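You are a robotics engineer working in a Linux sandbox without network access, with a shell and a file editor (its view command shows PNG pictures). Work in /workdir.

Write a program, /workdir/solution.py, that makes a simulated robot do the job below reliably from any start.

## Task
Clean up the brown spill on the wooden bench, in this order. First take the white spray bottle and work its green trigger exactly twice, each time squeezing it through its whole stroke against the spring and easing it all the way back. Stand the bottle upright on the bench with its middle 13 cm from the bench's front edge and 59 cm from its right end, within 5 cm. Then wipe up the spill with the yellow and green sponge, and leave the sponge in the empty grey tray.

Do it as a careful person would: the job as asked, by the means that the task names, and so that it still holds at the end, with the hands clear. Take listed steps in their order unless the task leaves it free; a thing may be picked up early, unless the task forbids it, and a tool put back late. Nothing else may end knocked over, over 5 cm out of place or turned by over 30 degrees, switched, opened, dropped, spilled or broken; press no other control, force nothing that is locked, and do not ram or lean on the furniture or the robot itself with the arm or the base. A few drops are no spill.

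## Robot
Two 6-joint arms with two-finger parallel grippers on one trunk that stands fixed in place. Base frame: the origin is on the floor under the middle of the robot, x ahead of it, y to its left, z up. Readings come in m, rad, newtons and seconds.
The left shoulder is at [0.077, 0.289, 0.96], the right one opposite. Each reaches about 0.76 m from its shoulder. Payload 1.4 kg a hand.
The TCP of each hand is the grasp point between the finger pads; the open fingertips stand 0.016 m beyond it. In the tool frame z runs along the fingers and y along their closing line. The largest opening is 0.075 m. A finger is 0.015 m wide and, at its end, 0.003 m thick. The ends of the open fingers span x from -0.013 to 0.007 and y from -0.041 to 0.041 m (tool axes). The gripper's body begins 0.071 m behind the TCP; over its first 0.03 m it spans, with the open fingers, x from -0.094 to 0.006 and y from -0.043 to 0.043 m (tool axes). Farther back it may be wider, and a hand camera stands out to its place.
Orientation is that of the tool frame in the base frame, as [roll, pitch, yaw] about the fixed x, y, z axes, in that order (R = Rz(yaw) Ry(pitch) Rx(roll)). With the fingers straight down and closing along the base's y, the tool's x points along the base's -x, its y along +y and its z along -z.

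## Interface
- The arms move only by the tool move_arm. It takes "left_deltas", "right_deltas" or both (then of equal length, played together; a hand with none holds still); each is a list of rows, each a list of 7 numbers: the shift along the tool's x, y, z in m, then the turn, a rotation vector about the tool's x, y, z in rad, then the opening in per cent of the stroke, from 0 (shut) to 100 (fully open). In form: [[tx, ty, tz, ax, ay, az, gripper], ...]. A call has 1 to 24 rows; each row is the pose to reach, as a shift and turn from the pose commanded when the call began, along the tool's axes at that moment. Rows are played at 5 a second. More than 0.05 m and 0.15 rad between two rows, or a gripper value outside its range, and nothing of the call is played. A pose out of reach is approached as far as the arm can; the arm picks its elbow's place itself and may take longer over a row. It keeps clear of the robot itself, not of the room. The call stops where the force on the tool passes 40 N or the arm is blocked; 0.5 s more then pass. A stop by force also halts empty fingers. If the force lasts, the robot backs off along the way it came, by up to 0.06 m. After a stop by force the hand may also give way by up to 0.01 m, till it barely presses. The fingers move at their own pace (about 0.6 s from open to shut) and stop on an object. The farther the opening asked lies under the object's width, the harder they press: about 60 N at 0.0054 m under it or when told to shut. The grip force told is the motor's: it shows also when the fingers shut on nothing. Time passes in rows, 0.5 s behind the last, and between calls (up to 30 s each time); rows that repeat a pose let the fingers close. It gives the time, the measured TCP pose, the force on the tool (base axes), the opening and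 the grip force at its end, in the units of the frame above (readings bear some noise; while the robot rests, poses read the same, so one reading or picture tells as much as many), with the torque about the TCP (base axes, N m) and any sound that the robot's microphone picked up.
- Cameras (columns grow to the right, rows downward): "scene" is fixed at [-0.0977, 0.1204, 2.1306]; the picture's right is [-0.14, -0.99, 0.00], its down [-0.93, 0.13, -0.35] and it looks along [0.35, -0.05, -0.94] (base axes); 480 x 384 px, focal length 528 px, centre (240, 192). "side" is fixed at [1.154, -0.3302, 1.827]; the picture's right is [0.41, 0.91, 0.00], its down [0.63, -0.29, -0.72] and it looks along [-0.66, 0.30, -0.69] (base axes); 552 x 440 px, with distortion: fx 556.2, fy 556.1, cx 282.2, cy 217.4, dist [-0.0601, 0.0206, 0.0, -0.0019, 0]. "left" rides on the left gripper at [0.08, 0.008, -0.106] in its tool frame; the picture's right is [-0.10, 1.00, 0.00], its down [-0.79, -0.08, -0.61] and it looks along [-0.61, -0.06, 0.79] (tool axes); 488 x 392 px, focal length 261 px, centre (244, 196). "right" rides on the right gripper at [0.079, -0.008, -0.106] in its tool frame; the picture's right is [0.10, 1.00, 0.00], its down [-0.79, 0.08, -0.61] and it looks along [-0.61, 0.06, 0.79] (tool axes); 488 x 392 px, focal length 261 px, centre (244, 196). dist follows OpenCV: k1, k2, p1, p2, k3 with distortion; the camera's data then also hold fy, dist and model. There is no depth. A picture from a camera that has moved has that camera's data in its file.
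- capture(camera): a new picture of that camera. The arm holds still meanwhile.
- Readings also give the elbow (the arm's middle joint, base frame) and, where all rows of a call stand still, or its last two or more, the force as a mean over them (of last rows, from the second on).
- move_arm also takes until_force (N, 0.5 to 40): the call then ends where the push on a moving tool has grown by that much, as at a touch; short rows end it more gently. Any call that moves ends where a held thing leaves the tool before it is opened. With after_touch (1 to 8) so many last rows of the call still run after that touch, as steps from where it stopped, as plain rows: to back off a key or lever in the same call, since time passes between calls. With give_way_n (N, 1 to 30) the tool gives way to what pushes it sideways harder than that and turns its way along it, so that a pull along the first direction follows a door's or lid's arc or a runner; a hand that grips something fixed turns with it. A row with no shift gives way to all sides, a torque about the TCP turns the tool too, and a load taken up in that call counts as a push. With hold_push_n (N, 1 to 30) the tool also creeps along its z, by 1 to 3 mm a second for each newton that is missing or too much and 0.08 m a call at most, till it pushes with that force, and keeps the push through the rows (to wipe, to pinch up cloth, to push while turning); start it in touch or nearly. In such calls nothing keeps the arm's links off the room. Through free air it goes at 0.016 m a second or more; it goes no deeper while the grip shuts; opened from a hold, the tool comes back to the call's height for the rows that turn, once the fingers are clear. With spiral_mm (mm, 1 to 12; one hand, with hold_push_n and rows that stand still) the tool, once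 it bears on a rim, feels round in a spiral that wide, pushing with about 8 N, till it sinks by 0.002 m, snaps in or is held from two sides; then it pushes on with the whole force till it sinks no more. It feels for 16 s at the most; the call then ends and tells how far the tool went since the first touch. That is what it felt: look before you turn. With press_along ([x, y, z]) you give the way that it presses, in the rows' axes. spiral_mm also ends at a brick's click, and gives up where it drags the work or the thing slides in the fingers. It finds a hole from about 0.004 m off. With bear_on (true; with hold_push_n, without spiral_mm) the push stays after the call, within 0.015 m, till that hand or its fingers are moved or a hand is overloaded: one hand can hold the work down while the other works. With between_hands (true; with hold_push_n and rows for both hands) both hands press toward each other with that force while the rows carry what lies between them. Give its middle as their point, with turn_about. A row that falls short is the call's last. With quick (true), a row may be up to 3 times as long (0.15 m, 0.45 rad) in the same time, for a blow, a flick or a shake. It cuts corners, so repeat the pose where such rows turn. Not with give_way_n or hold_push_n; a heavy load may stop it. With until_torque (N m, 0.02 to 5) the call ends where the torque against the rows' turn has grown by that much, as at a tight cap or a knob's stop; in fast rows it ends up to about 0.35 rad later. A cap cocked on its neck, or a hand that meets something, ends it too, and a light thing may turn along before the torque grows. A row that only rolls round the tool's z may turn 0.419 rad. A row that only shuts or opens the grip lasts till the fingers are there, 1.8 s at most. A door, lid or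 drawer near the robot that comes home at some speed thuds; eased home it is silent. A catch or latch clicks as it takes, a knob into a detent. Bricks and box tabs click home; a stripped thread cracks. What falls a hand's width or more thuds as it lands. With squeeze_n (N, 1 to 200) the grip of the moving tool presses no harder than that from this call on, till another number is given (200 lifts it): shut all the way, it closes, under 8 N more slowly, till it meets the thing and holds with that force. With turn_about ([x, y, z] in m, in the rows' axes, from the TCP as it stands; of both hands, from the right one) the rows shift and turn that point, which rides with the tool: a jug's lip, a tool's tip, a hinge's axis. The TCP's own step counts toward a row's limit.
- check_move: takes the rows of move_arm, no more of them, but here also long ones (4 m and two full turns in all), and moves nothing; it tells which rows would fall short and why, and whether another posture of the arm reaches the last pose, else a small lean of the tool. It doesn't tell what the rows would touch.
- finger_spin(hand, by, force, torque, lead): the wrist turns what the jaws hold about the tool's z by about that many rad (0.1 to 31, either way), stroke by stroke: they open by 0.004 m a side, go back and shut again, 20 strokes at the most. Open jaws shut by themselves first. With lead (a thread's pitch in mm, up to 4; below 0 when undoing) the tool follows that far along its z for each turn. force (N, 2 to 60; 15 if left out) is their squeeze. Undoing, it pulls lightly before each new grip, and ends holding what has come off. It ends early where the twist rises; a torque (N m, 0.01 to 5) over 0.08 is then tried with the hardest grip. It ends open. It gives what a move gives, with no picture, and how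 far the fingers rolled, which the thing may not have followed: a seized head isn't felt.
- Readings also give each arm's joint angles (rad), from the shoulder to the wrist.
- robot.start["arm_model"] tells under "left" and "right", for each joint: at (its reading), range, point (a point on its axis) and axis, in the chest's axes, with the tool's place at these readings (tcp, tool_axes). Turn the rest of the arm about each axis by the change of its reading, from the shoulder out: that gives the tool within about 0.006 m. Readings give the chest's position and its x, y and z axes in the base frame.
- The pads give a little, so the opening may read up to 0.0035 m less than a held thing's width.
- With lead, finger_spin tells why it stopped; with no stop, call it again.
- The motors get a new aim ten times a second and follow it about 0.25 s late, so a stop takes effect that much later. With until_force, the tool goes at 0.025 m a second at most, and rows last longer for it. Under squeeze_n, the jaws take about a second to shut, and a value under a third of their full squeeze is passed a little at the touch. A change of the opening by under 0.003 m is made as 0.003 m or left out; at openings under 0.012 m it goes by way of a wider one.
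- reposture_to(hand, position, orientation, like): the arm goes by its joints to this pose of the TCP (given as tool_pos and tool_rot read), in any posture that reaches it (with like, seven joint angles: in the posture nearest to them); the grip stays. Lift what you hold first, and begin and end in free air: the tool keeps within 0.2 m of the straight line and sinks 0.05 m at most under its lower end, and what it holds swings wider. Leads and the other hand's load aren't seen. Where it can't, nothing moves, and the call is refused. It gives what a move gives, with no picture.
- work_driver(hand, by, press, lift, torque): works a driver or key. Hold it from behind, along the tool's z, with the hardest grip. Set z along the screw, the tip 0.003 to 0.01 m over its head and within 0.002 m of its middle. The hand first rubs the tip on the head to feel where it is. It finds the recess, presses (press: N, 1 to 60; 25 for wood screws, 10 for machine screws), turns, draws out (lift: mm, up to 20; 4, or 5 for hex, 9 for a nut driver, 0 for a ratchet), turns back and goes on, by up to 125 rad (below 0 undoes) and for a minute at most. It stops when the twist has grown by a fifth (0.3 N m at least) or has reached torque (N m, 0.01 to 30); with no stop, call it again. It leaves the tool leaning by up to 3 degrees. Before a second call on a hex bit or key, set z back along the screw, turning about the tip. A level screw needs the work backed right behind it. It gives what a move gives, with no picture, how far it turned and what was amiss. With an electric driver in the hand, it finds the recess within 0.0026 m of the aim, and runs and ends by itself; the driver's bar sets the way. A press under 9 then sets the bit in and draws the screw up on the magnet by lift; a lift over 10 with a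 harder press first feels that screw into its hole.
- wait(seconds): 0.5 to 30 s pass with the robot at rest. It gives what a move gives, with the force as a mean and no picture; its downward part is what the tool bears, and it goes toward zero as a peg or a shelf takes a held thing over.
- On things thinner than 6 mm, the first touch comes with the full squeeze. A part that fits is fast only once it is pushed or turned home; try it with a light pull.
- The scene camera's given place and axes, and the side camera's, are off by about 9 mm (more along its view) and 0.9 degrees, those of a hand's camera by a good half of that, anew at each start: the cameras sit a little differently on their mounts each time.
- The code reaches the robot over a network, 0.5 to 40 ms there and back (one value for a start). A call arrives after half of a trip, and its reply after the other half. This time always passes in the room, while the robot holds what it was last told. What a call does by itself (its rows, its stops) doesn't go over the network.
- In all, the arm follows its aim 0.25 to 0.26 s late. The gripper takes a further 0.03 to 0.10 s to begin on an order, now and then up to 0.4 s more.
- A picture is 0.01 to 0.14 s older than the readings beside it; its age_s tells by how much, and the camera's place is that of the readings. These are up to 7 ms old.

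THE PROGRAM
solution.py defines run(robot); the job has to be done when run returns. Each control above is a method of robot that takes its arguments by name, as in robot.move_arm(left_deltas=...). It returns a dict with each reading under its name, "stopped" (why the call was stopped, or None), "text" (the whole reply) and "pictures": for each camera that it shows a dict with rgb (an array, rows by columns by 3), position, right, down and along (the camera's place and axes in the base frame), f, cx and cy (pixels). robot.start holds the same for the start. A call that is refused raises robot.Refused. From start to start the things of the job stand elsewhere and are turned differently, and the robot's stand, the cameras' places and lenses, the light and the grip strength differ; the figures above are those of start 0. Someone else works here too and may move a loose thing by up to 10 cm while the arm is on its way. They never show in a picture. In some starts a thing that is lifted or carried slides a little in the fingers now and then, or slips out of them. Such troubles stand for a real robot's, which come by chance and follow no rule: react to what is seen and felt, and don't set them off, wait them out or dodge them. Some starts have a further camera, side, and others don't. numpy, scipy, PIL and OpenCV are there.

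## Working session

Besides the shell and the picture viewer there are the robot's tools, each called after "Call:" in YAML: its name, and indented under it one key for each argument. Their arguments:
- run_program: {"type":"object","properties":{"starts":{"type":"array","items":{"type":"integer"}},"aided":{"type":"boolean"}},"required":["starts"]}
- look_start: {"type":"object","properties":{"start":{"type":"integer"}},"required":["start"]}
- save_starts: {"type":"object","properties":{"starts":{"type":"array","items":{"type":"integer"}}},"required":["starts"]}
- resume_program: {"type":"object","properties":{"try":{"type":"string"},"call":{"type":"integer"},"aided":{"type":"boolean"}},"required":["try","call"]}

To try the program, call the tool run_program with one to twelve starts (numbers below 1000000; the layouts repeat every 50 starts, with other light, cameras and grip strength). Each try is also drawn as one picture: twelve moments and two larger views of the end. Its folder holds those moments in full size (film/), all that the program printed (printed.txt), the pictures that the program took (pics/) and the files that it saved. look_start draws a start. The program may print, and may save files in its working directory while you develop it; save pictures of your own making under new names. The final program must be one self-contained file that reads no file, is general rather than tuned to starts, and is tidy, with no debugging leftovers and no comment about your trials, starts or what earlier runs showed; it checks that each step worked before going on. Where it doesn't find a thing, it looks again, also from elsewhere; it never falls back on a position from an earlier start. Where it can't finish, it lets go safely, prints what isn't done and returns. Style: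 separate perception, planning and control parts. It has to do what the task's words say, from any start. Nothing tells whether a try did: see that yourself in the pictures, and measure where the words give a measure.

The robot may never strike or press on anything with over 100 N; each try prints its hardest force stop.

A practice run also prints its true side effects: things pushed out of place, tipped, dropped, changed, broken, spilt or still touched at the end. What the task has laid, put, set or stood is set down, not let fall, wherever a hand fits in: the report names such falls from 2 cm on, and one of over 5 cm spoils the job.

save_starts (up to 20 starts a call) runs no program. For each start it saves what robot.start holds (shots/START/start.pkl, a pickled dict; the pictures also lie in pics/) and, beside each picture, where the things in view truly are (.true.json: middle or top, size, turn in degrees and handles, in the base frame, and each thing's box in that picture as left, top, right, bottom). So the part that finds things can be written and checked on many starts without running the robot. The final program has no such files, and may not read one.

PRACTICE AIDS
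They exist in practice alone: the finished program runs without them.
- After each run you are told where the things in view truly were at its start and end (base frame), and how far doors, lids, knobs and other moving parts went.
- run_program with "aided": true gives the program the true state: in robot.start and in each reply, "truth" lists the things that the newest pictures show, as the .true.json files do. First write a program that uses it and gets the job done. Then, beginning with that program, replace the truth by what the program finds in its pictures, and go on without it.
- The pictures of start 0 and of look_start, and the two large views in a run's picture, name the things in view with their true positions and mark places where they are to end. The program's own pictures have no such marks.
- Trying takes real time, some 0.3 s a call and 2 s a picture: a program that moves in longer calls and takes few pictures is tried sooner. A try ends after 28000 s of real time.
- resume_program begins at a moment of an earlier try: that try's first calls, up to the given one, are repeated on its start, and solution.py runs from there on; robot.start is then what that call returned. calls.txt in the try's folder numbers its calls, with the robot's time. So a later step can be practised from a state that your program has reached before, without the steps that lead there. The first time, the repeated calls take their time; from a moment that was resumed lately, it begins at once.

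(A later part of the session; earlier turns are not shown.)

```bash
cd /workdir; cat src/e_job.py
```

```text
# ======================================================================================
# The job
# ======================================================================================

PARKED = {"left": Pose.tool((0.28, 0.27, 1.06), 0, rad(70)),
          "right": Pose.tool((0.28, -0.50, 1.06), 0, rad(70))}
ATTEMPTS = 8


def park(hand):
    hand.move(PARKED[hand.name], opening=MAX_OPENING)


def persist(step, let_go):
    """Do a step; after a setback let go of everything and begin the step anew."""
    for attempt in range(ATTEMPTS):
        try:
            if attempt:
                let_go()
            return step()
        except Setback as setback:
            print(f"Setback: {setback}.")
    raise Trouble("there were too many setbacks")


# ---- The survey ----


def measure_corner(hand):
    """The bench's front right corner, from a far and a close look that agree.

    Each look counts most for the edge that it sees lengthwise.
    """
    far_lookouts = [Pose.tool((x, y, 1.05), rad(heading), rad(dip)) for x, y, heading, dip in (
        (0.36, -0.58, -60, 62), (0.40, -0.62, -75, 55), (0.30, -0.45, -45, 60),
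        (0.42, -0.40, -65, 70), (0.25, -0.65, -30, 55))]
    for far in far_lookouts:
        hand.move(far)
        rough = find_corner(hand.look(calibrate=True), (0.4, -0.85), (0.25, 0.35))
        if rough is None:
            continue
        for close in itertools.islice(corner_lookouts(hand.arm, rough), 2):
            hand.move(close)
            corner = find_corner(hand.look(calibrate=True), rough + (0.02, 0.02, 0), (0.13, 0.13))
            if corner is not None and norm(corner - rough) < 0.06:
                hand.move(far)
                return corner + (rough - corner) * (0.75, 0.25, 0)
    raise Trouble("the bench's front right corner was not found")


def survey(left, right):
    """Find the bench's edges and the spill."""
    for hand in (left, right):
        hand.move(Pose.tool((0.9 * hand.aim.p[0], hand.aim.p[1], 1.06), 0, rad(70)))
    front, right_end, _ = measure_corner(right)
    places = [on_bench((front + 0.13, y)) for y in (0.08, -0.02, 0.2)]
    stain = left.search(spill_lookouts(left.arm, places),
                        lambda view: find_spill(view, (front + 0.12, 0.05), (0.1, 0.3)),
                        "the spill")
    park(left)
    left.look(calibrate=True)
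    return Site(front, right_end, stain.mean(0))


# ---- The bottle ----

GOAL_TOLERANCE = 0.02
TRIGGER_SQUEEZE = 30.0
BEYOND_SPRING = 17.0    # a grip force that only the trigger's stop can bear


def close_in(hand, grip, bottle, standoffs, detect=track_bottle):
    """Approach a grip; at each distance look and correct until the hand is in line."""
    for standoff in standoffs:
        for _ in range(3):
            ready = standing_off(hand.arm, grip.on(bottle), standoff)
            hand.reach(ready, speed=0.12, opening=grip.opening)
            seen = detect(hand.look(), bottle)
            if seen is None:
                raise Setback("the bottle is not where it was")
            shift, swing = grip.on(bottle).gap(grip.on(seen.pose))
            bottle, detect = seen.pose, track_bottle
            if shift < standoff / 4 and swing < rad(12):
                break
        else:
            raise Setback("the hand does not get in line with the bottle")
    hand.reach(grip.on(bottle), speed=0.08)


def draw_back(hand):
    """Take the open fingers away from the bottle, as far as the arm has room."""
    distances = STANDOFF * np.array([1.0, 0.7, 0.4, 0.0])
    hand.move(standing_off(hand.arm, hand.aim, *distances), speed=0.1, load=0.0)


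class BottleWork:
    """The right hand holds and moves the bottle; the left hand works its trigger."""

    def __init__(self, left, right, site):
        self.pincher, self.holder, self.site = left, right, site
        self.spraying = site.spraying(right.arm)
        self.planner = TurnPlanner(right.arm, self.spraying.p)
        self.grip = None            # while the right hand is at the bottle
        self.grip_height = None     # over the bench, while it holds the bottle
        self.pinching = False       # while the left hand is at the bottle
        self.strokes = 0
        self.failures = collections.Counter()       # of each grip, since one last took hold

    @property
    def promising_grips(self):
        return [grip for grip in GRIPS if self.failures[grip] < 2]

    @property
    def held(self):
        """The bottle where the right hand means to hold it."""
        return self.holder.aim @ self.grip.tool.inverse()

    def spray(self):
        """Take the bottle, aim it at the spill and make the strokes that are still due."""
        if self.strokes < STROKES:
            self.take_for_spraying()
            self.carry_to(self.spraying)
            self.close_in_on_trigger()
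            while self.strokes < STROKES:
                self.stroke()
            self.leave_trigger()

    def stand_at_goal(self):
        """Set the bottle down at its place, and move it again until it is seen to stand there."""
        arm, stand = self.holder.arm, None
        for _ in range(4):
            if self.grip:
                stand = easiest_stand(arm, self.grip, self.site.goal, self.held.heading)
                self.carry_to(stand)
                self.release()
            bottle = self.locate(stand)
            if norm(on_bench(bottle.apply(BOTTLE_MIDDLE)) - self.site.goal) < GOAL_TOLERANCE:
                return park(self.holder)
            self.take(safest_grip(arm, bottle, self.promising_grips), bottle)
        raise Trouble("the bottle does not stay at its place")

    def let_go(self):
        """Leave the bottle standing where it is, from any state."""
        if self.pinching:
            self.leave_trigger()
        if self.grip:
            self.release()

    def locate(self, guess=None):
        """The standing bottle, confirmed by a close look."""
        hand = self.holder
        for attempt in range(6):
            if guess is None:
                guess = hand.search(bottle_lookouts(hand.arm, self.site), find_bottle,
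                                    "the standing bottle").pose
            close_ups = list(itertools.islice(bottle_close_ups(hand.arm, guess), 1 + attempt // 2))
            if not close_ups:
                raise Trouble("the bottle is out of reach")
            hand.move(close_ups[-1])
            seen = find_bottle(hand.look(calibrate=True))
            if seen is None:
                guess = None
                continue
            distance = norm(seen.pose.apply(COLLAR) - guess.apply(COLLAR))
            if distance < 0.045 and abs(wrap(seen.pose.heading - guess.heading)) < rad(20):
                return seen.pose
            guess = seen.pose
        raise Trouble("the bottle could not be seen clearly")

    def take_for_spraying(self):
        """Get hold of the bottle's head from behind, standing it down turned where need be."""
        stand = None
        for _ in range(5):
            bottle = self.locate(stand)
            grip, stand = self.planner.next_step(bottle, self.promising_grips)
            self.take(grip, bottle)
            if stand is None:
                return
            if norm((stand.p - bottle.p)[:2]) < 0.015:
                self.turn_to(stand.heading)
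            else:
                self.carry_to(stand)
            self.release()
        raise Trouble("the bottle could not be turned to the hand")

    def take(self, grip, bottle):
        hand = self.holder
        self.failures[grip] += 1
        hand.move(raised(hand.arm, standing_off(hand.arm, grip.on(bottle), STANDOFF), OVER_BOTTLE))
        self.grip = grip
        close_in(hand, grip, bottle, (STANDOFF, 0.035))
        hand.set_opening(grip.width + 0.012)
        hand.set_opening(0.0, step=0.004)
        self.grip_height = hand.pose.p[2] - BENCH_Z
        self.check_hold()
        self.failures.clear()
        hand.move(hand.aim, speed=0.08, load=0.5 * pause_in_carry(hand.arm, hand.aim)[1])

    def check_hold(self):
        if abs(self.holder.width - self.grip.width) > 0.005:
            raise Setback("the bottle is not held properly")

    def at_grip_height(self, tool):
        return Pose(on_bench(tool.p, self.grip_height), tool.R)

    def hop(self, tool):
        """Lift the bottle, carry it a short way and let it sink to a pause, all in one call."""
        hand, lift = self.holder, CARRY_HEIGHT * UP
        hand.travel([(self.at_grip_height(hand.aim).shifted(lift), BOTTLE_WEIGHT, 5),
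                     (tool.shifted(lift), BOTTLE_WEIGHT, 14),
                     (*pause_in_carry(hand.arm, tool), 5)])
        self.check_hold()

    def carry_to(self, stand):
        hand = self.holder
        start, goal = self.at_grip_height(hand.aim), self.at_grip_height(self.grip.on(stand))
        distance, angle = start.gap(goal)
        shares = np.linspace(0, 1, int((distance + 0.3 * angle) / 0.33) + 2)[1:-1]
        for tool in within_reach(hand.arm, [start.towards(goal, share) for share in shares]):
            self.hop(tool)
        self.hop(goal)
        error = goal.p - self.at_grip_height(hand.pose).p
        if norm(error) > 0.012:
            self.hop(goal.shifted(error))

    def turn_to(self, heading):
        """Turn the bottle on its foot."""
        tool = self.grip.on(Pose.upright(self.held.p, heading))
        self.holder.move(self.at_grip_height(tool), speed=0.1)
        self.check_hold()

    def release(self):
        """Lower the bottle onto the bench if the fingers hold it, open them and draw back."""
        hand = self.holder
        if self.grip_height and hand.width > EMPTY:
            down = self.at_grip_height(Pose(hand.pose.p, hand.aim.R))
            hand.move(down, speed=0.05, load=0.6 * hand.load)
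            hand.move(down.shifted(-0.002 * UP), speed=0.06, load=0.0)
        self.grip_height = None
        hand.set_opening(self.grip.opening, step=0.005)
        draw_back(hand)
        hand.rise_to(OVER_BOTTLE, opening=MAX_OPENING)
        self.grip = None

    def close_in_on_trigger(self):
        bottle = self.holder.pose @ self.grip.tool.inverse()
        ready = standing_off(self.pincher.arm, PINCH.on(bottle), 0.085)
        self.pincher.move(aside(self.pincher.arm, ready))
        self.pinching = True
        close_in(self.pincher, PINCH, bottle, (0.085, 0.05, 0.025), catch_bottle)

    def stroke(self):
        """Squeeze the trigger past its click until its stop is felt, and ease it back."""
        hand = self.pincher
        self.check_hold()
        try:
            hand.set_opening(0.036, squeeze_n=TRIGGER_SQUEEZE)
        finally:
            whole = hand.link.heard("click") and hand.reading("finger_force") > BEYOND_SPRING
            self.strokes += whole
        hand.ease_open()
        if not whole:
            raise Setback("the trigger did not reach the end of its stroke")
        if hand.width < 0.069:
            raise Setback("the trigger is not free")

    def leave_trigger(self):
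        hand = self.pincher
        hand.ease_open()
        draw_back(hand)
        self.pinching = False
        hand.move(aside(hand.arm, hand.aim))
        park(hand)


# ---- The sponge ----


class SpongeWork:
    """The left hand wipes with the sponge and lays it in the tray; the right hand looks on."""

    def __init__(self, left, right, site):
        self.hand, self.watcher, self.site = left, right, site
        self.stain = self.tray = None
        self.found = collections.defaultdict(list)      # the places of each thing so far
        self.engaged = False        # while the hand is low at the sponge
        self.bench_error = 0.0      # how much higher than it is the hand sees the bench

    @property
    def holding(self):
        return self.hand.opening == 0 and self.hand.width > EMPTY

    def wipe(self):
        """Wipe until no stain is seen any more."""
        if self.stain is None:
            self.measure_stain()
        self.take(self.locate_sponge(self.site.spill + (-0.04, 0.2, 0)).pose)
        remains = self.stain
        for _ in range(4):
            self.scrub(remains)
            remains = self.remaining_stain()
            if remains is None:
                return
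        raise Trouble("some of the spill does not come off")

    def put_away(self):
        """Lay the sponge in the tray, again until it is seen to lie there."""
        last_place = self.site.spill + (0, 0.15, 0)
        for _ in range(4):
            if self.holding:
                self.lay_in_tray()
                last_place = self.tray.p
            sponge = self.locate_sponge(last_place)
            if lies_in_tray(sponge, self.tray):
                return park(self.hand)
            self.take(sponge.pose)
            if leans(sponge.pose):
                self.hand.rise_to(0.13, speed=0.1)
                raise Setback("the sponge was leaning on the tray")
        raise Trouble("the sponge does not stay in the tray")

    def let_go(self):
        """Leave the sponge lying beside the spill, or where it has slipped to."""
        if self.holding:
            tool = self.tool_for(beside_spill(self.hand.arm, self.site))
            self.hand.rise_to(SPONGE_GRIP[2] + OVER_RIM, load=0.0)
            self.hand.move(Pose(np.append(tool.p[:2], self.hand.aim.p[2]), tool.R), speed=0.15)
            self.set_down(tool)
        if self.engaged:
            self.withdraw()

    def measure_stain(self):
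        """See the spill once more, from close by and with the hand that is to wipe it."""
        spill = self.site.spill
        self.stain = self.hand.search(close_ups(self.hand.arm, spill),
                                      lambda view: find_spill(view, spill, (0.08, 0.1)),
                                      "the spill")
        self.site.spill = self.stain.mean(0)

    def locate(self, detect, what, place):
        """A close sighting of a thing on the bench that agrees with the look before it."""
        hand, last = self.hand, None
        for _ in range(6):
            last = last or hand.search(bench_lookouts(hand.arm, place), detect, what)
            lookouts = itertools.islice(close_ups(hand.arm, last.pose.p), 3)
            seen = hand.scan(lookouts, detect)
            if seen and norm(seen.pose.p - last.pose.p) < 0.04:
                self.found[what].append(on_bench(seen.pose.p))
                return seen
            last = seen
        raise Trouble(f"{what} could not be seen clearly")

    def missed(self, what):
        """A thing that a look on the way misses has moved, unless it was found there twice."""
        *before, last = self.found[what]
        if not before or norm(last - before[-1]) > 0.015:
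            raise Setback(f"{what} is not where it was")

    def locate_sponge(self, place):
        """Find the tray first, as it may hide part of the sponge, and then the sponge."""
        front = self.site.front
        tray_place = self.tray.p if self.tray else self.site.spill + (-0.04, 0.33, 0)
        tray = self.locate(lambda view: find_tray(view, front), "the tray", tray_place).pose
        self.tray = Pose.upright(on_bench(tray.p), tray.heading)
        return self.locate(lambda view: find_sponge(view, front, self.tray), "the sponge", place)

    def tool_for(self, sponge, **options):
        tool = sponge_tool(self.hand.arm, sponge.shifted(self.bench_error * UP), **options)
        if tool is None:
            raise Trouble("the left hand cannot take the sponge to its place")
        return tool

    def take(self, sponge):
        hand = self.hand
        self.engaged, self.bench_error = True, 0.0
        heading = sponge_approach(hand.arm, sponge)
        for standoff in (0.08, 0.04):
            tool = self.tool_for(sponge_to_hand(sponge, heading), rolls=TAKING_ROLLS)
            ready = nearest_in_reach(hand.arm, [tool.backed(standoff), tool.backed(0.7 * standoff)])
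            hand.reach(ready, tolerance=0.003, speed=0.15)
            seen = track_sponge(hand.look(), sponge, self.tray)
            if seen and norm(seen.pose.p - sponge.p) < standoff / 3:
                sponge = seen.pose
            else:
                self.missed("the sponge")
        self.close_on(self.tool_for(sponge_to_hand(sponge, heading), rolls=TAKING_ROLLS))
        self.bench_error = np.clip(hand.pose.p[2] - SPONGE_GRIP[2] - BENCH_Z, -0.012, 0.012)
        hand.move(hand.aim.shifted(HOVER * UP), speed=0.1)
        self.check_hold()

    def close_on(self, tool):
        """Grip the sponge, and again a little lower if the fingers pinch only its top."""
        hand = self.hand
        for depth in (0.0, 0.004, 0.008):
            if depth:
                hand.set_opening(MAX_OPENING, step=0.006)
            hand.reach(tool.shifted(-depth * UP), tolerance=0.003, speed=0.08)
            hand.set_opening(0.0, squeeze_n=SPONGE_SQUEEZE)
            if hand.width > SPONGE_WELL_HELD:
                return

    def check_hold(self):
        if not self.holding:
            raise Setback("the sponge is not in the hand")

    def scrub(self, remains):
        hand = self.hand
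        path = [self.tool_for(pose, load=-WIPING_PUSH)
                for pose in wiping_path(hand.arm, self.stain, remains)]
        hand.move(path[0].shifted(HOVER * UP), speed=0.15)
        hand.move(path[0], speed=0.08, load=-WIPING_PUSH)
        for tool in path[1:]:
            hand.move(tool, speed=0.14)
        hand.move(hand.aim.shifted(HOVER * UP), speed=0.1, load=0.0)
        hand.move(self.tool_for(beside_spill(hand.arm, self.site)).shifted(HOVER * UP), speed=0.15)
        self.check_hold()

    def remaining_stain(self):
        """The points of the spill that the right hand's camera still sees, or None."""
        def inspect(view):
            patches, share_seen = find_stain(view, self.site.spill, (0.075, 0.08))
            return patches if share_seen > 0.9 else None

        lookouts = spill_lookouts(self.watcher.arm, [self.site.spill - (0, 0.04, 0)])
        patches = self.watcher.search(lookouts, inspect, "a clear view of the spill")
        park(self.watcher)
        return np.vstack(patches) if patches else None

    def lay_in_tray(self):
        """Carry the sponge low, lift it to the rim, correct by a look and let it down."""
        hand = self.hand
        inside = way_into_tray(hand.arm, self.tray.shifted(self.bench_error * UP))[-1]
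        before = standing_off(hand.arm, inside.shifted(OVER_RIM * UP), 0.04, 0.02, 0.0)
        halfway = hand.aim.towards(before, max(1 - 0.16 / norm(before.p - hand.aim.p), 0.0))
        hand.move(Pose(np.append(halfway.p[:2], before.p[2]), halfway.R), speed=0.15)
        hand.reach(before, tolerance=0.003, speed=0.15)
        seen = track_tray(hand.look(), self.tray, self.site.front)
        if seen:
            self.tray = Pose.upright(on_bench(seen.pose.p), seen.pose.heading)
        else:
            self.missed("the tray")
        above, *way, inside = way_into_tray(hand.arm, self.tray.shifted(self.bench_error * UP))
        hand.reach(above, tolerance=0.003, speed=0.1)
        self.check_hold()
        for tool in way:
            hand.move(tool, speed=0.06)
        self.set_down(inside)
        self.withdraw()

    def set_down(self, tool):
        """Lay the sponge down and let go; foam that clings to a fingertip is slid off it."""
        hand = self.hand
        hand.move(tool, speed=0.06)
        hand.move(tool, speed=0.06, load=-1.0)
        hand.set_opening(MAX_OPENING, step=0.006)
        hand.link.call("wait", seconds=1.0)
        for slide in (-0.02, 0.02, -0.03, 0.03):
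            hand.rise_to(0.1, speed=0.08, load=0.0)
            if not sponge_clings(hand.look(), hand.pose, self.tray):
                return
            print("The sponge clings to a finger.")
            hand.move(tool, speed=0.06)
            hand.move(tool.shifted(slide * along(heading_of(tool.R[:, 2]))), speed=0.06)

    def withdraw(self):
        hand = self.hand
        if hand.opening < MAX_OPENING:
            hand.set_opening(MAX_OPENING, step=0.006)
        hand.rise_to(0.1, speed=0.08, load=0.0)
        hand.rise_to(0.18)
        self.engaged = False


def run(robot):
    left, right = Link(robot).hands
    undone = ["spraying twice", "standing the bottle at its place", "wiping up the spill",
              "leaving the sponge in the tray"]
    work = None
    try:
        site = persist(lambda: survey(left, right), lambda: None)
        bottle, sponge = BottleWork(left, right, site), SpongeWork(left, right, site)
        for work, step in ((bottle, bottle.spray), (bottle, bottle.stand_at_goal),
                           (sponge, sponge.wipe), (sponge, sponge.put_away)):
            persist(step, work.let_go)
            undone.pop(0)
        print("The job is done.")
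    except Trouble as trouble:
        print(f"Giving up: {trouble}. Not done: {', '.join(undone)}.")
        for _ in range(3 if work else 0):
            with contextlib.suppress(Trouble):
                return work.let_go()
```

Call:
run_program:
  starts: [3308,3309,3310,3311,3312,3313,3314,3315,3316,3317,3318,3319]
  aided: false

```text
start 3308: the program ran to its end; ended at 237 s after 121 calls; force stops 0; side effects: none; picture: runs/080_start3308/film.png
truly, at the start (base frame, m): spray bottle trigger middle [0.502, -0.129, 0.945], turned to -0.0 degrees (shut 0.0, open 20.0); spray bottle middle [0.493, -0.165, 0.855], turned -106.0 degrees; bench front strip top [0.45, 0.05, 0.72], turned -90.0 degrees; sponge middle [0.515, 0.137, 0.736]; fittings tray middle [0.43, 0.35, 0.742], turned 33.0 degrees
truly, at the end (base frame, m): spray bottle trigger middle [0.457, -0.234, 0.945], turned to -0.0 degrees (shut 0.0, open 20.0); spray bottle middle [0.439, -0.266, 0.855], turned -120.0 degrees; bench front strip top [0.45, 0.05, 0.72], turned -90.0 degrees; sponge middle [0.43, 0.349, 0.74]; fittings tray middle [0.43, 0.35, 0.742], turned 33.0 degrees
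truly, parts that move: spray bottle trigger turns from 0 (shut) to 20 (open) degrees: -0 at the start, -0 to 20 on the way, -0 at the end; screwdriver reverse button slides from 0 (shut) to 3 (open) mm: -0 at the start, -0 to -0 on the way, -0 at the end; screwdriver forward button slides from 0 (shut) to 3 (open) mm: -0 at the start, -0 to -0 on the way, -0 at the end; screwdriver bit holder turns from 0 (shut) to 360 (open) degrees: 0 at the start, 0 to 0 on the way, 0 at the end
The job is done.

start 3309: the program ran to its end; ended at 278 s after 147 calls; force stops 0; side effects: none; picture: runs/080_start3309/film.png
truly, at the start (base frame, m): spray bottle trigger middle [0.452, -0.101, 0.945], turned to -0.0 degrees (shut 0.0, open 20.0); spray bottle middle [0.483, -0.122, 0.855], turned -34.0 degrees; bench front strip top [0.55, 0.05, 0.72], turned -90.0 degrees; sponge middle [0.498, 0.17, 0.736]; fittings tray middle [0.562, 0.363, 0.742], turned 160.0 degrees
truly, at the end (base frame, m): spray bottle trigger middle [0.565, -0.225, 0.945], turned to -0.0 degrees (shut 0.0, open 20.0); spray bottle middle [0.542, -0.253, 0.855], turned -130.0 degrees; bench front strip top [0.55, 0.05, 0.72], turned -90.0 degrees; sponge middle [0.562, 0.376, 0.74]; fittings tray middle [0.559, 0.363, 0.742], turned 160.0 degrees
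truly, parts that move: spray bottle trigger turns from 0 (shut) to 20 (open) degrees: -0 at the start, -0 to 20 on the way, -0 at the end; screwdriver reverse button slides from 0 (shut) to 3 (open) mm: -0 at the start, -0 to -0 on the way, -0 at the end; screwdriver forward button slides from 0 (shut) to 3 (open) mm: -0 at the start, -0 to -0 on the way, -0 at the end; screwdriver bit holder turns from 0 (shut) to 360 (open) degrees: 0 at the start, 0 to 0 on the way, 0 at the end
The job is done.

start 3310: the program ran to its end; ended at 288 s after 152 calls; force stops 0; side effects: none; picture: runs/080_start3310/film.png
truly, at the start (base frame, m): spray bottle trigger middle [0.448, -0.172, 0.945], turned to -0.0 degrees (shut 0.0, open 20.0); spray bottle middle [0.432, -0.139, 0.855], turned 116.0 degrees; bench front strip top [0.5, 0.05, 0.72], turned -90.0 degrees; sponge middle [0.493, 0.149, 0.736]; fittings tray middle [0.507, 0.343, 0.742], turned -58.0 degrees
truly, at the end (base frame, m): spray bottle trigger middle [0.51, -0.23, 0.945], turned to -0.0 degrees (shut 0.0, open 20.0); spray bottle middle [0.491, -0.262, 0.855], turned -121.0 degrees; bench front strip top [0.5, 0.05, 0.72], turned -90.0 degrees; sponge middle [0.516, 0.347, 0.74]; fittings tray middle [0.506, 0.343, 0.742], turned -58.0 degrees
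truly, parts that move: spray bottle trigger turns from 0 (shut) to 20 (open) degrees: -0 at the start, -0 to 20 on the way, -0 at the end; screwdriver reverse button slides from 0 (shut) to 3 (open) mm: -0 at the start, -0 to -0 on the way, -0 at the end; screwdriver forward button slides from 0 (shut) to 3 (open) mm: -0 at the start, -0 to -0 on the way, -0 at the end; screwdriver bit holder turns from 0 (shut) to 360 (open) degrees: 0 at the start, 0 to 0 on the way, 0 at the end
The sponge clings to a finger.
The job is done.

start 3311: the program ran to its end; ended at 298 s after 156 calls; force stops 0; side effects: none; picture: runs/080_start3311/film.png
truly, at the start (base frame, m): spray bottle trigger middle [0.565, -0.208, 0.945], turned to -0.0 degrees (shut 0.0, open 20.0); spray bottle middle [0.528, -0.206, 0.855], turned 177.0 degrees; bench front strip top [0.5, 0.0, 0.72], turned -90.0 degrees; sponge middle [0.451, 0.126, 0.736]; fittings tray middle [0.579, 0.27, 0.742], turned 10.0 degrees
truly, at the end (base frame, m): spray bottle trigger middle [0.513, -0.284, 0.945], turned to -0.0 degrees (shut 0.0, open 20.0); spray bottle middle [0.49, -0.312, 0.855], turned -129.0 degrees; bench front strip top [0.5, 0.0, 0.72], turned -90.0 degrees; sponge middle [0.563, 0.275, 0.74]; fittings tray middle [0.569, 0.271, 0.742], turned 13.0 degrees
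truly, parts that move: spray bottle trigger turns from 0 (shut) to 20 (open) degrees: -0 at the start, -0 to 20 on the way, -0 at the end; screwdriver reverse button slides from 0 (shut) to 3 (open) mm: -0 at the start, -0 to -0 on the way, -0 at the end; screwdriver forward button slides from 0 (shut) to 3 (open) mm: -0 at the start, -0 to -0 on the way, -0 at the end; screwdriver bit holder turns from 0 (shut) to 360 (open) degrees: 0 at the start, 0 to 0 on the way, 0 at the end
Setback: stopped in row 6 (right hand): the held thing left the tool.
The job is done.

start 3312: the program ran to its end; ended at 320 s after 171 calls; force stops 0; side effects: none; picture: runs/080_start3312/film.png
truly, at the start (base frame, m): spray bottle trigger middle [0.41, -0.169, 0.945], turned to -0.0 degrees (shut 0.0, open 20.0); spray bottle middle [0.446, -0.163, 0.855], turned 9.0 degrees; bench front strip top [0.5, 0.05, 0.72], turned -90.0 degrees; sponge middle [0.477, 0.162, 0.736]; fittings tray middle [0.43, 0.346, 0.742], turned 24.0 degrees
truly, at the end (base frame, m): spray bottle trigger middle [0.512, -0.229, 0.945], turned to -0.0 degrees (shut 0.0, open 20.0); spray bottle middle [0.493, -0.261, 0.855], turned -120.0 degrees; bench front strip top [0.5, 0.05, 0.72], turned -90.0 degrees; sponge middle [0.429, 0.343, 0.74]; fittings tray middle [0.428, 0.346, 0.742], turned 25.0 degrees
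truly, parts that move: spray bottle trigger turns from 0 (shut) to 20 (open) degrees: -0 at the start, -0 to 20 on the way, -0 at the end; screwdriver reverse button slides from 0 (shut) to 3 (open) mm: -0 at the start, -0 to -0 on the way, -0 at the end; screwdriver forward button slides from 0 (shut) to 3 (open) mm: -0 at the start, -0 to -0 on the way, -0 at the end; screwdriver bit holder turns from 0 (shut) to 360 (open) degrees: 0 at the start, 0 to 0 on the way, 0 at the end
The job is done.

start 3313: the program ran to its end; ended at 325 s after 177 calls; force stops 0; side effects: none; picture: runs/080_start3313/film.png
truly, at the start (base frame, m): spray bottle trigger middle [0.531, -0.044, 0.945], turned to -0.0 degrees (shut 0.0, open 20.0); spray bottle middle [0.506, -0.07, 0.855], turned -134.0 degrees; bench front strip top [0.5, 0.1, 0.72], turned -90.0 degrees; sponge middle [0.553, 0.183, 0.736]; fittings tray middle [0.494, 0.307, 0.742], turned -100.0 degrees
truly, at the end (base frame, m): spray bottle trigger middle [0.511, -0.175, 0.945], turned to -0.0 degrees (shut 0.0, open 20.0); spray bottle middle [0.493, -0.207, 0.855], turned -120.0 degrees; bench front strip top [0.5, 0.1, 0.72], turned -90.0 degrees; sponge middle [0.497, 0.308, 0.74]; fittings tray middle [0.494, 0.307, 0.742], turned -100.0 degrees
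truly, parts that move: spray bottle trigger turns from 0 (shut) to 20 (open) degrees: -0 at the start, -0 to 20 on the way, -0 at the end; screwdriver reverse button slides from 0 (shut) to 3 (open) mm: -0 at the start, -0 to -0 on the way, -0 at the end; screwdriver forward button slides from 0 (shut) to 3 (open) mm: -0 at the start, -0 to -0 on the way, -0 at the end; screwdriver bit holder turns from 0 (shut) to 360 (open) degrees: 0 at the start, 0 to 0 on the way, 0 at the end
Setback: stopped in row 7 (right hand): the held thing left the tool.
Setback: stopped in row 6 (right hand): the held thing left the tool.
The job is done.

start 3314: the program ran to its end; ended at 320 s after 167 calls; force stops 0; side effects: none; picture: runs/080_start3314/film.png
truly, at the start (base frame, m): spray bottle trigger middle [0.42, -0.165, 0.945], turned to -0.0 degrees (shut 0.0, open 20.0); spray bottle middle [0.455, -0.153, 0.855], turned 20.0 degrees; bench front strip top [0.5, 0.05, 0.72], turned -90.0 degrees; sponge middle [0.449, 0.143, 0.736]; fittings tray middle [0.478, 0.36, 0.742], turned -34.0 degrees
truly, at the end (base frame, m): spray bottle trigger middle [0.502, -0.221, 0.945], turned to -0.0 degrees (shut 0.0, open 20.0); spray bottle middle [0.484, -0.253, 0.855], turned -120.0 degrees; bench front strip top [0.5, 0.05, 0.72], turned -90.0 degrees; sponge middle [0.481, 0.366, 0.74]; fittings tray middle [0.478, 0.36, 0.742], turned -34.0 degrees
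truly, parts that move: spray bottle trigger turns from 0 (shut) to 20 (open) degrees: -0 at the start, -0 to 20 on the way, -0 at the end; screwdriver reverse button slides from 0 (shut) to 3 (open) mm: -0 at the start, -0 to -0 on the way, -0 at the end; screwdriver forward button slides from 0 (shut) to 3 (open) mm: -0 at the start, -0 to -0 on the way, -0 at the end; screwdriver bit holder turns from 0 (shut) to 360 (open) degrees: 0 at the start, 0 to 0 on the way, 0 at the end
The job is done.

start 3315: the program ran to its end; ended at 322 s after 171 calls; force stops 0; side effects: none; picture: runs/080_start3315/film.png
truly, at the start (base frame, m): spray bottle trigger middle [0.422, -0.162, 0.945], turned to -0.0 degrees (shut 0.0, open 20.0); spray bottle middle [0.458, -0.166, 0.855], turned -6.0 degrees; bench front strip top [0.45, 0.0, 0.72], turned -90.0 degrees; sponge middle [0.506, 0.076, 0.736]; fittings tray middle [0.464, 0.335, 0.742], turned -88.0 degrees
truly, at the end (base frame, m): spray bottle trigger middle [0.458, -0.258, 0.945], turned to -0.0 degrees (shut 0.0, open 20.0); spray bottle middle [0.434, -0.286, 0.855], turned -131.0 degrees; bench front strip top [0.45, 0.0, 0.72], turned -90.0 degrees; sponge middle [0.471, 0.337, 0.74]; fittings tray middle [0.464, 0.335, 0.742], turned -88.0 degrees
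truly, parts that move: spray bottle trigger turns from 0 (shut) to 20 (open) degrees: -0 at the start, -0 to 20 on the way, -0 at the end; screwdriver reverse button slides from 0 (shut) to 3 (open) mm: -0 at the start, -0 to -0 on the way, -0 at the end; screwdriver forward button slides from 0 (shut) to 3 (open) mm: -0 at the start, -0 to -0 on the way, -0 at the end; screwdriver bit holder turns from 0 (shut) to 360 (open) degrees: 0 at the start, 0 to 0 on the way, 0 at the end
The job is done.

start 3316: the program ran to its end; ended at 256 s after 129 calls; force stops 0; side effects: none; picture: runs/080_start3316/film.png
truly, at the start (base frame, m): spray bottle trigger middle [0.52, -0.117, 0.945], turned to -0.0 degrees (shut 0.0, open 20.0); spray bottle middle [0.484, -0.126, 0.855], turned -167.0 degrees; bench front strip top [0.45, 0.05, 0.72], turned -90.0 degrees; sponge middle [0.401, 0.116, 0.736]; fittings tray middle [0.47, 0.378, 0.742], turned 144.0 degrees; left door panel middle [0.746, -0.225, 0.78], turned 1.0 degrees
truly, at the end (base frame, m): spray bottle trigger middle [0.453, -0.23, 0.945], turned to -0.0 degrees (shut 0.0, open 20.0); spray bottle middle [0.434, -0.261, 0.855], turned -121.0 degrees; bench front strip top [0.45, 0.05, 0.72], turned -90.0 degrees; sponge middle [0.472, 0.383, 0.74]; fittings tray middle [0.47, 0.378, 0.742], turned 144.0 degrees
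truly, parts that move: spray bottle trigger turns from 0 (shut) to 20 (open) degrees: -0 at the start, -0 to 20 on the way, -0 at the end; screwdriver reverse button slides from 0 (shut) to 3 (open) mm: -0 at the start, -0 to -0 on the way, -0 at the end; screwdriver forward button slides from 0 (shut) to 3 (open) mm: -0 at the start, -0 to -0 on the way, -0 at the end; screwdriver bit holder turns from 0 (shut) to 360 (open) degrees: 0 at the start, 0 to 0 on the way, 0 at the end
The job is done.

start 3317: the program ran to its end; ended at 239 s after 128 calls; force stops 0; side effects: none; picture: runs/080_start3317/film.png
truly, at the start (base frame, m): spray bottle trigger middle [0.471, -0.161, 0.945], turned to -0.0 degrees (shut 0.0, open 20.0); spray bottle middle [0.435, -0.153, 0.855], turned 167.0 degrees; bench front strip top [0.5, 0.05, 0.72], turned -90.0 degrees; sponge middle [0.522, 0.162, 0.736]; fittings tray middle [0.486, 0.298, 0.742], turned 174.0 degrees
truly, at the end (base frame, m): spray bottle trigger middle [0.489, -0.239, 0.945], turned to -0.0 degrees (shut 0.0, open 20.0); spray bottle middle [0.47, -0.271, 0.855], turned -120.0 degrees; bench front strip top [0.5, 0.05, 0.72], turned -90.0 degrees; sponge middle [0.476, 0.301, 0.74]; fittings tray middle [0.476, 0.299, 0.742], turned 174.0 degrees
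truly, parts that move: spray bottle trigger turns from 0 (shut) to 20 (open) degrees: -0 at the start, -0 to 20 on the way, -0 at the end; screwdriver reverse button slides from 0 (shut) to 3 (open) mm: -0 at the start, -0 to -0 on the way, -0 at the end; screwdriver forward button slides from 0 (shut) to 3 (open) mm: -0 at the start, -0 to -0 on the way, -0 at the end; screwdriver bit holder turns from 0 (shut) to 360 (open) degrees: 0 at the start, 0 to 0 on the way, 0 at the end
The job is done.

start 3318: the program ran to its end; ended at 244 s after 125 calls; force stops 0; side effects: none; picture: runs/080_start3318/film.png
truly, at the start (base frame, m): spray bottle trigger middle [0.501, -0.095, 0.945], turned to -0.0 degrees (shut 0.0, open 20.0); spray bottle middle [0.464, -0.097, 0.855], turned -178.0 degrees; bench front strip top [0.55, 0.05, 0.72], turned -90.0 degrees; sponge middle [0.466, 0.101, 0.736]; fittings tray middle [0.552, 0.406, 0.742], turned 124.0 degrees
truly, at the end (base frame, m): spray bottle trigger middle [0.559, -0.24, 0.945], turned to -0.0 degrees (shut 0.0, open 20.0); spray bottle middle [0.535, -0.268, 0.855], turned -131.0 degrees; bench front strip top [0.55, 0.05, 0.72], turned -90.0 degrees; sponge middle [0.555, 0.408, 0.74]; fittings tray middle [0.552, 0.406, 0.742], turned 124.0 degrees
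truly, parts that move: spray bottle trigger turns from 0 (shut) to 20 (open) degrees: -0 at the start, -0 to 20 on the way, -0 at the end; screwdriver reverse button slides from 0 (shut) to 3 (open) mm: -0 at the start, -0 to -0 on the way, -0 at the end; screwdriver forward button slides from 0 (shut) to 3 (open) mm: -0 at the start, -0 to -0 on the way, -0 at the end; screwdriver bit holder turns from 0 (shut) to 360 (open) degrees: 0 at the start, 0 to 0 on the way, 0 at the end
The job is done.

start 3319: the program ran to its end; ended at 276 s after 144 calls; force stops 0; side effects: none; picture: runs/080_start3319/film.png
truly, at the start (base frame, m): spray bottle trigger middle [0.488, -0.186, 0.945], turned to -0.0 degrees (shut 0.0, open 20.0); spray bottle middle [0.476, -0.151, 0.855], turned 109.0 degrees; bench front strip top [0.45, 0.05, 0.72], turned -90.0 degrees; sponge middle [0.397, 0.123, 0.736]; fittings tray middle [0.409, 0.302, 0.742], turned -117.0 degrees
truly, at the end (base frame, m): spray bottle trigger middle [0.455, -0.23, 0.945], turned to -0.0 degrees (shut 0.0, open 20.0); spray bottle middle [0.436, -0.262, 0.855], turned -120.0 degrees; bench front strip top [0.45, 0.05, 0.72], turned -90.0 degrees; sponge middle [0.408, 0.301, 0.74]; fittings tray middle [0.409, 0.302, 0.742], turned -117.0 degrees
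truly, parts that move: spray bottle trigger turns from 0 (shut) to 20 (open) degrees: -0 at the start, -0 to 20 on the way, -0 at the end; screwdriver reverse button slides from 0 (shut) to 3 (open) mm: -0 at the start, -0 to -0 on the way, -0 at the end; screwdriver forward button slides from 0 (shut) to 3 (open) mm: -0 at the start, -0 to -0 on the way, -0 at the end; screwdriver bit holder turns from 0 (shut) to 360 (open) degrees: 0 at the start, 0 to 0 on the way, 0 at the end
The job is done.
```

```bash
cd /workdir; ls runs/080_start3308 runs/080_start3308/film; ls runs/080_start3308/pics | head -8; cat runs/080_start3313/printed.txt; cat summ.py | head -40; cat mont.py | head -30
```

```text
runs/080_start3308:
calls.txt
film
film.png
pics
printed.txt
solution.py

runs/080_start3308/film:
00_0s.png
01_24s.png
02_37s.png
03_54s.png
04_72s.png
05_86s.png
06_112s.png
07_130s.png
08_155s.png
09_185s.png
10_207s.png
11_237s.png
000_left.json
000_left.png
000_right.json
000_right.png
000_scene.json
000_scene.png
000_side.json
000_side.png
Setback: stopped in row 7 (right hand): the held thing left the tool.
Setback: stopped in row 6 (right hand): the held thing left the tool.
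The job is done.
import pickle,json,glob,os,sys
import numpy as np
for s in sorted(map(int,os.listdir('shots'))):
    d=pickle.load(open(f'shots/{s}/start.pkl','rb'))
    th={}
    for f in glob.glob(f'shots/{s}/pics/*true.json'):
        for t in json.load(open(f))['things']: th[t['name']]=t
    b=th['spray bottle'];sp=th['sponge'];tr=th['fittings tray'];be=th['bench front strip']
    c=np.array(sp['corners']); e=c[0]-c[1]
    print(s,'side' in d['pictures'],'B',b['centre'],b['size'],b['yaw'],'S',sp['centre'],round(np.degrees(np.arctan2(e[1],e[0]))),'T',tr['centre'][:2],tr['size'],tr['yaw'],'be',be['top'],be['size'],be['yaw'],[k for k in th if k not in('spray bottle','sponge','fittings tray','bench front strip','spray bottle trigger')])
for s in sorted(map(int,os.listdir('shots'))):
    d=pickle.load(open(f'shots/{s}/start.pkl','rb'))
    p=d['pictures']['scene']
    print(s,d['left_tool_pos'],d['right_tool_pos'],d['chest position'],p['position'],p['along'],p['f'],p['rgb'].shape,d['pictures']['left']['f'])
import pickle,sys,cv2,numpy as np
cam=sys.argv[1]; ss=list(map(int,sys.argv[3:]))
ims=[]
for s in ss:
    d=pickle.load(open(f'shots/{s}/start.pkl','rb'))
    if cam not in d['pictures']: continue
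    im=d['pictures'][cam]['rgb'][:,:,::-1].copy()
    cv2.putText(im,str(s),(5,25),0,0.8,(0,0,255),2); ims.append(im)
while len(ims)%4: ims.append(ims[0]*0)
cv2.imwrite(sys.argv[2],np.vstack([np.hstack(ims[i:i+4]) for i in range(0,len(ims),4)]))
```

View /workdir/runs/080_start3313/film.png

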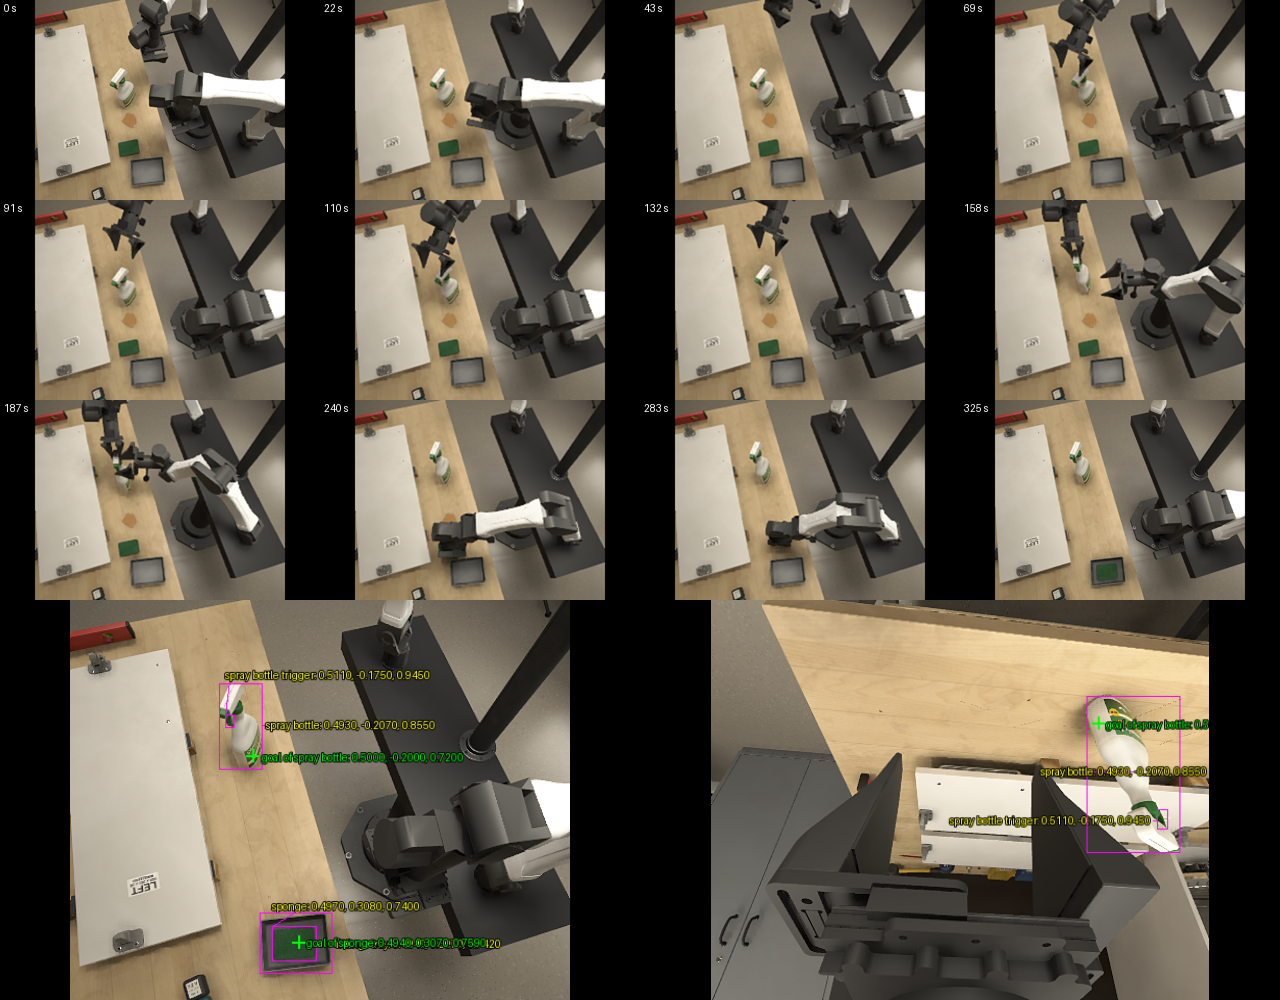

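```bash
cd /workdir; cat > ends.py <<'E'
import sys,glob,cv2,numpy as np
out=sys.argv[2]; ims=[]
for d in sorted(glob.glob(f'runs/{sys.argv[1]}_start*')):
    fs=sorted(glob.glob(d+'/film/*.png'))
    pair=[cv2.resize(cv2.imread(f),(300,240),interpolation=cv2.INTER_AREA) for f in (fs[0],fs[-1])]
    im=np.hstack(pair); cv2.putText(im,d.split('start')[1],(5,22),0,0.7,(0,0,255),2); ims.append(im)
while len(ims)%3: ims.append(ims[0]*0)
cv2.imwrite(out,np.vstack([np.hstack(ims[i:i+3]) for i in range(0,len(ims),3)]))
E
python ends.py 080 v/ends080.png
python - <<'E'
import numpy as np
D={3308:((.439,-.266),(.45,.05)),3309:((.542,-.253),(.55,.05)),3310:((.491,-.262),(.5,.05)),3311:((.49,-.312),(.5,0)),3312:((.493,-.261),(.5,.05)),3313:((.493,-.207),(.5,.1)),3314:((.484,-.253),(.5,.05)),3315:((.434,-.286),(.45,0)),3316:((.434,-.261),(.45,.05)),3317:((.47,-.271),(.5,.05)),3318:((.535,-.268),(.55,.05)),3319:((.436,-.262),(.45,.05))}
for k,(b,e) in D.items(): print(k,round(100*np.hypot(b[0]-e[0],b[1]-e[1]+.3),1),'cm')
E
```

```text
3308 1.9 cm
3309 0.9 cm
3310 1.5 cm
3311 1.6 cm
3312 1.3 cm
3313 1.0 cm
3314 1.6 cm
3315 2.1 cm
3316 1.9 cm
3317 3.7 cm
3318 2.3 cm
3319 1.8 cm
```

View /workdir/v/ends080.png

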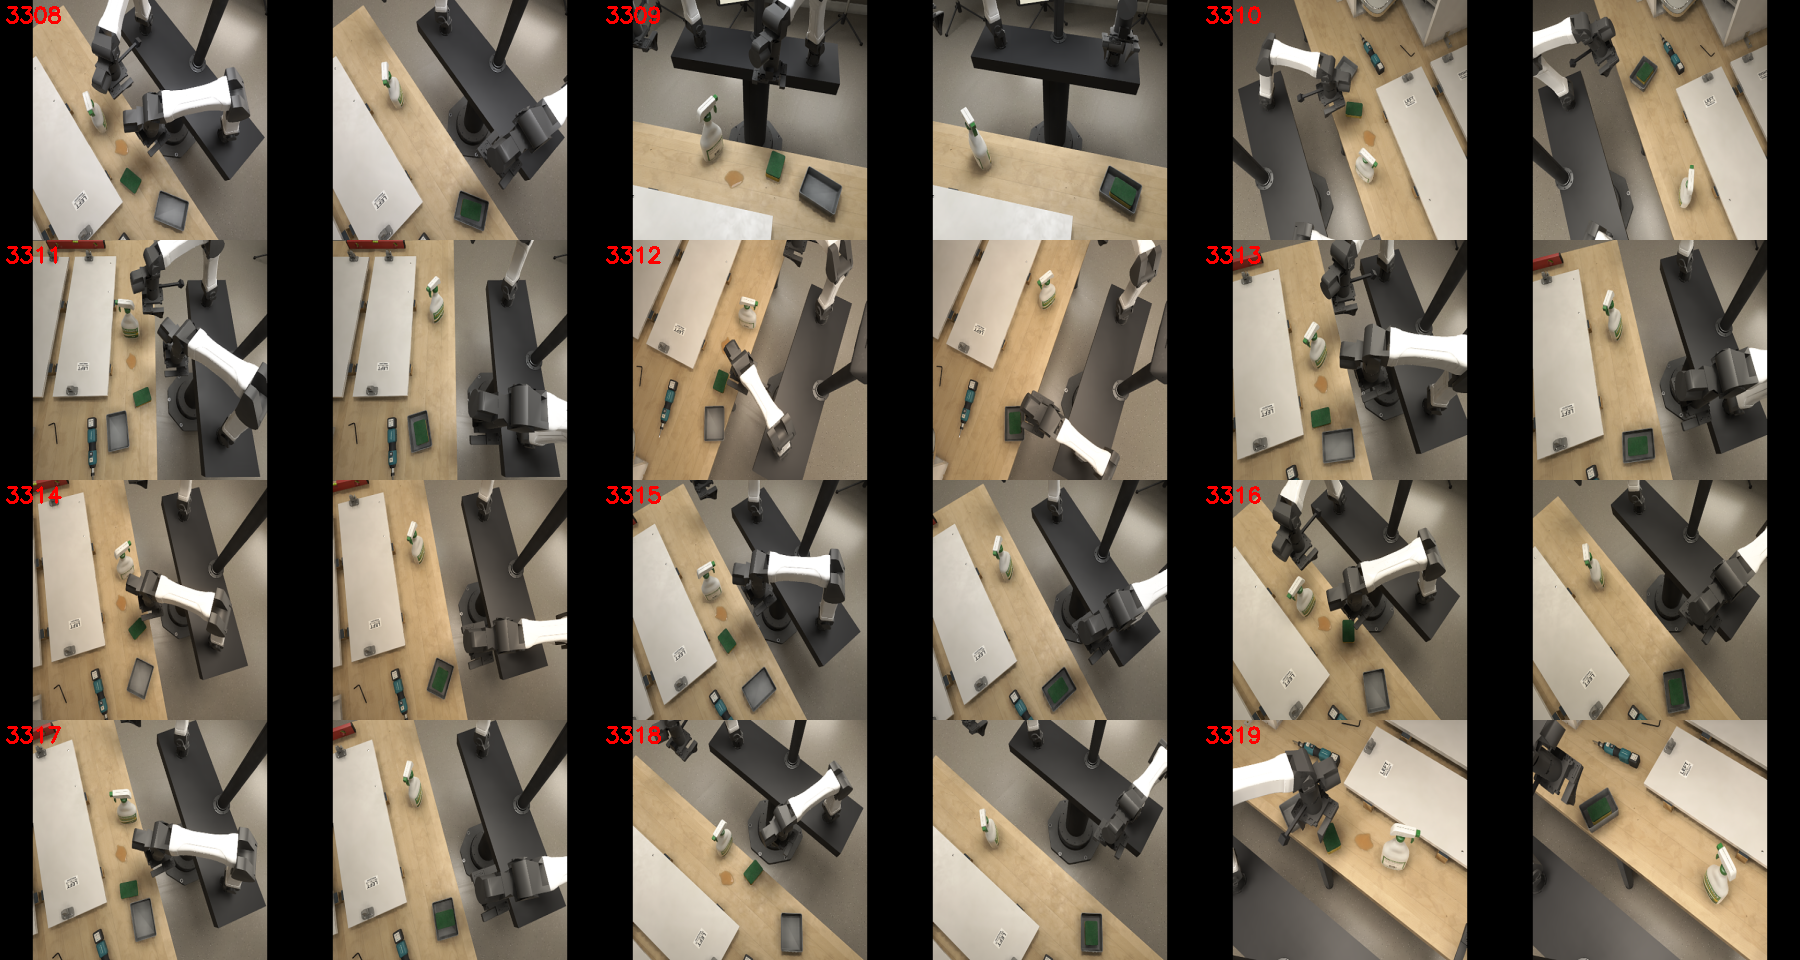

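```bash
cd /workdir; head -5 runs/080_start3317/calls.txt | cut -c1-300; grep -c "" runs/080_start3317/calls.txt; grep -n -i "squeeze\|click" runs/080_start3317/calls.txt | cut -c1-260; cat devwrap.py; ls runs/079_start3300; cat runs/079_start3300/printed.txt | head -60
```

```text
1 2.4 s move_arm
2 4.8 s move_arm
3 9.2 s move_arm
4 9.2 s capture
5 14.1 s move_arm
128


import pickle as _pickle, traceback as _tb
class _Rec:
    def __init__(s,robot): s._r=robot; s.start=robot.start; s.Refused=robot.Refused; s.log=[('start',{},dict(robot.start))]; s.notes=[]
    def __getattr__(s,n):
        def f(**k):
            rep=getattr(s._r,n)(**k); s.log.append((n,k,dict(rep)))
            if rep.get('stopped'): print('   #STOP',len(s.log)-1)
            for line in rep.get('text','').split('\n'):
                if not line.startswith(('stops so','stopped','heard: click','t:','left_','right_','chest','taken','left joints','right joints')): print('   #',len(s.log)-1,line[:200])
            return rep
        return f
def _truth(name):
    for n,k,r in _REC.log[::-1]:
        for t in r.get('truth') or []:
            if t['name']==name: return t
def _plain(x):
    if isinstance(x,Pose): return ('Pose',x.p,x.R)
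    if isinstance(x,Sighting): return ('Sighting',x.pose.p,x.pose.R,x.overlap,x.evidence)
    if isinstance(x,View): return ('View',x.pose.p,x.pose.R,x.rgb.clip(0,255).astype(np.uint8),x.clear>0.5,x.focal,x.centre)
    if isinstance(x,(list,tuple)): return [_plain(y) for y in x]
    return x if isinstance(x,(int,float,str,np.ndarray,type(None))) else str(type(x))
_depth=[0]
def _spy(name):
    f=globals()[name]
    def g(*a):
        _depth[0]+=1
        try: out=f(*a)
        finally: _depth[0]-=1
        if _depth[0]==0: _REC.notes.append((len(_REC.log)-1,name,_plain(a),_plain(out)))
        return out
    globals()[name]=g
for _n in ('catch_bottle','track_bottle','find_bottle','find_sponge','find_tray','find_stain','find_corner','track_tray','track_sponge','sponge_clings'): _spy(_n)
_run=run
def run(robot):
    global _REC
    np.set_printoptions(suppress=True,precision=4,linewidth=200)
    _REC=_Rec(robot)
    try: _run(_REC)
    except Exception: _tb.print_exc(file=__import__('sys').stdout)
    finally:
        for n,k,r in _REC.log[1:]:
            if 'pictures' in r: r['pictures']={c:{a:b for a,b in p.items() if a!='rgb'} for c,p in (r['pictures'] or {}).items()}
        _pickle.dump(_REC.log,open('log.pkl','wb')); _pickle.dump(_REC.notes,open('notes.pkl','wb'))
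calls.txt
film
film.png
log.pkl
notes.pkl
pics
printed.txt
solution.py
The job is done.
```

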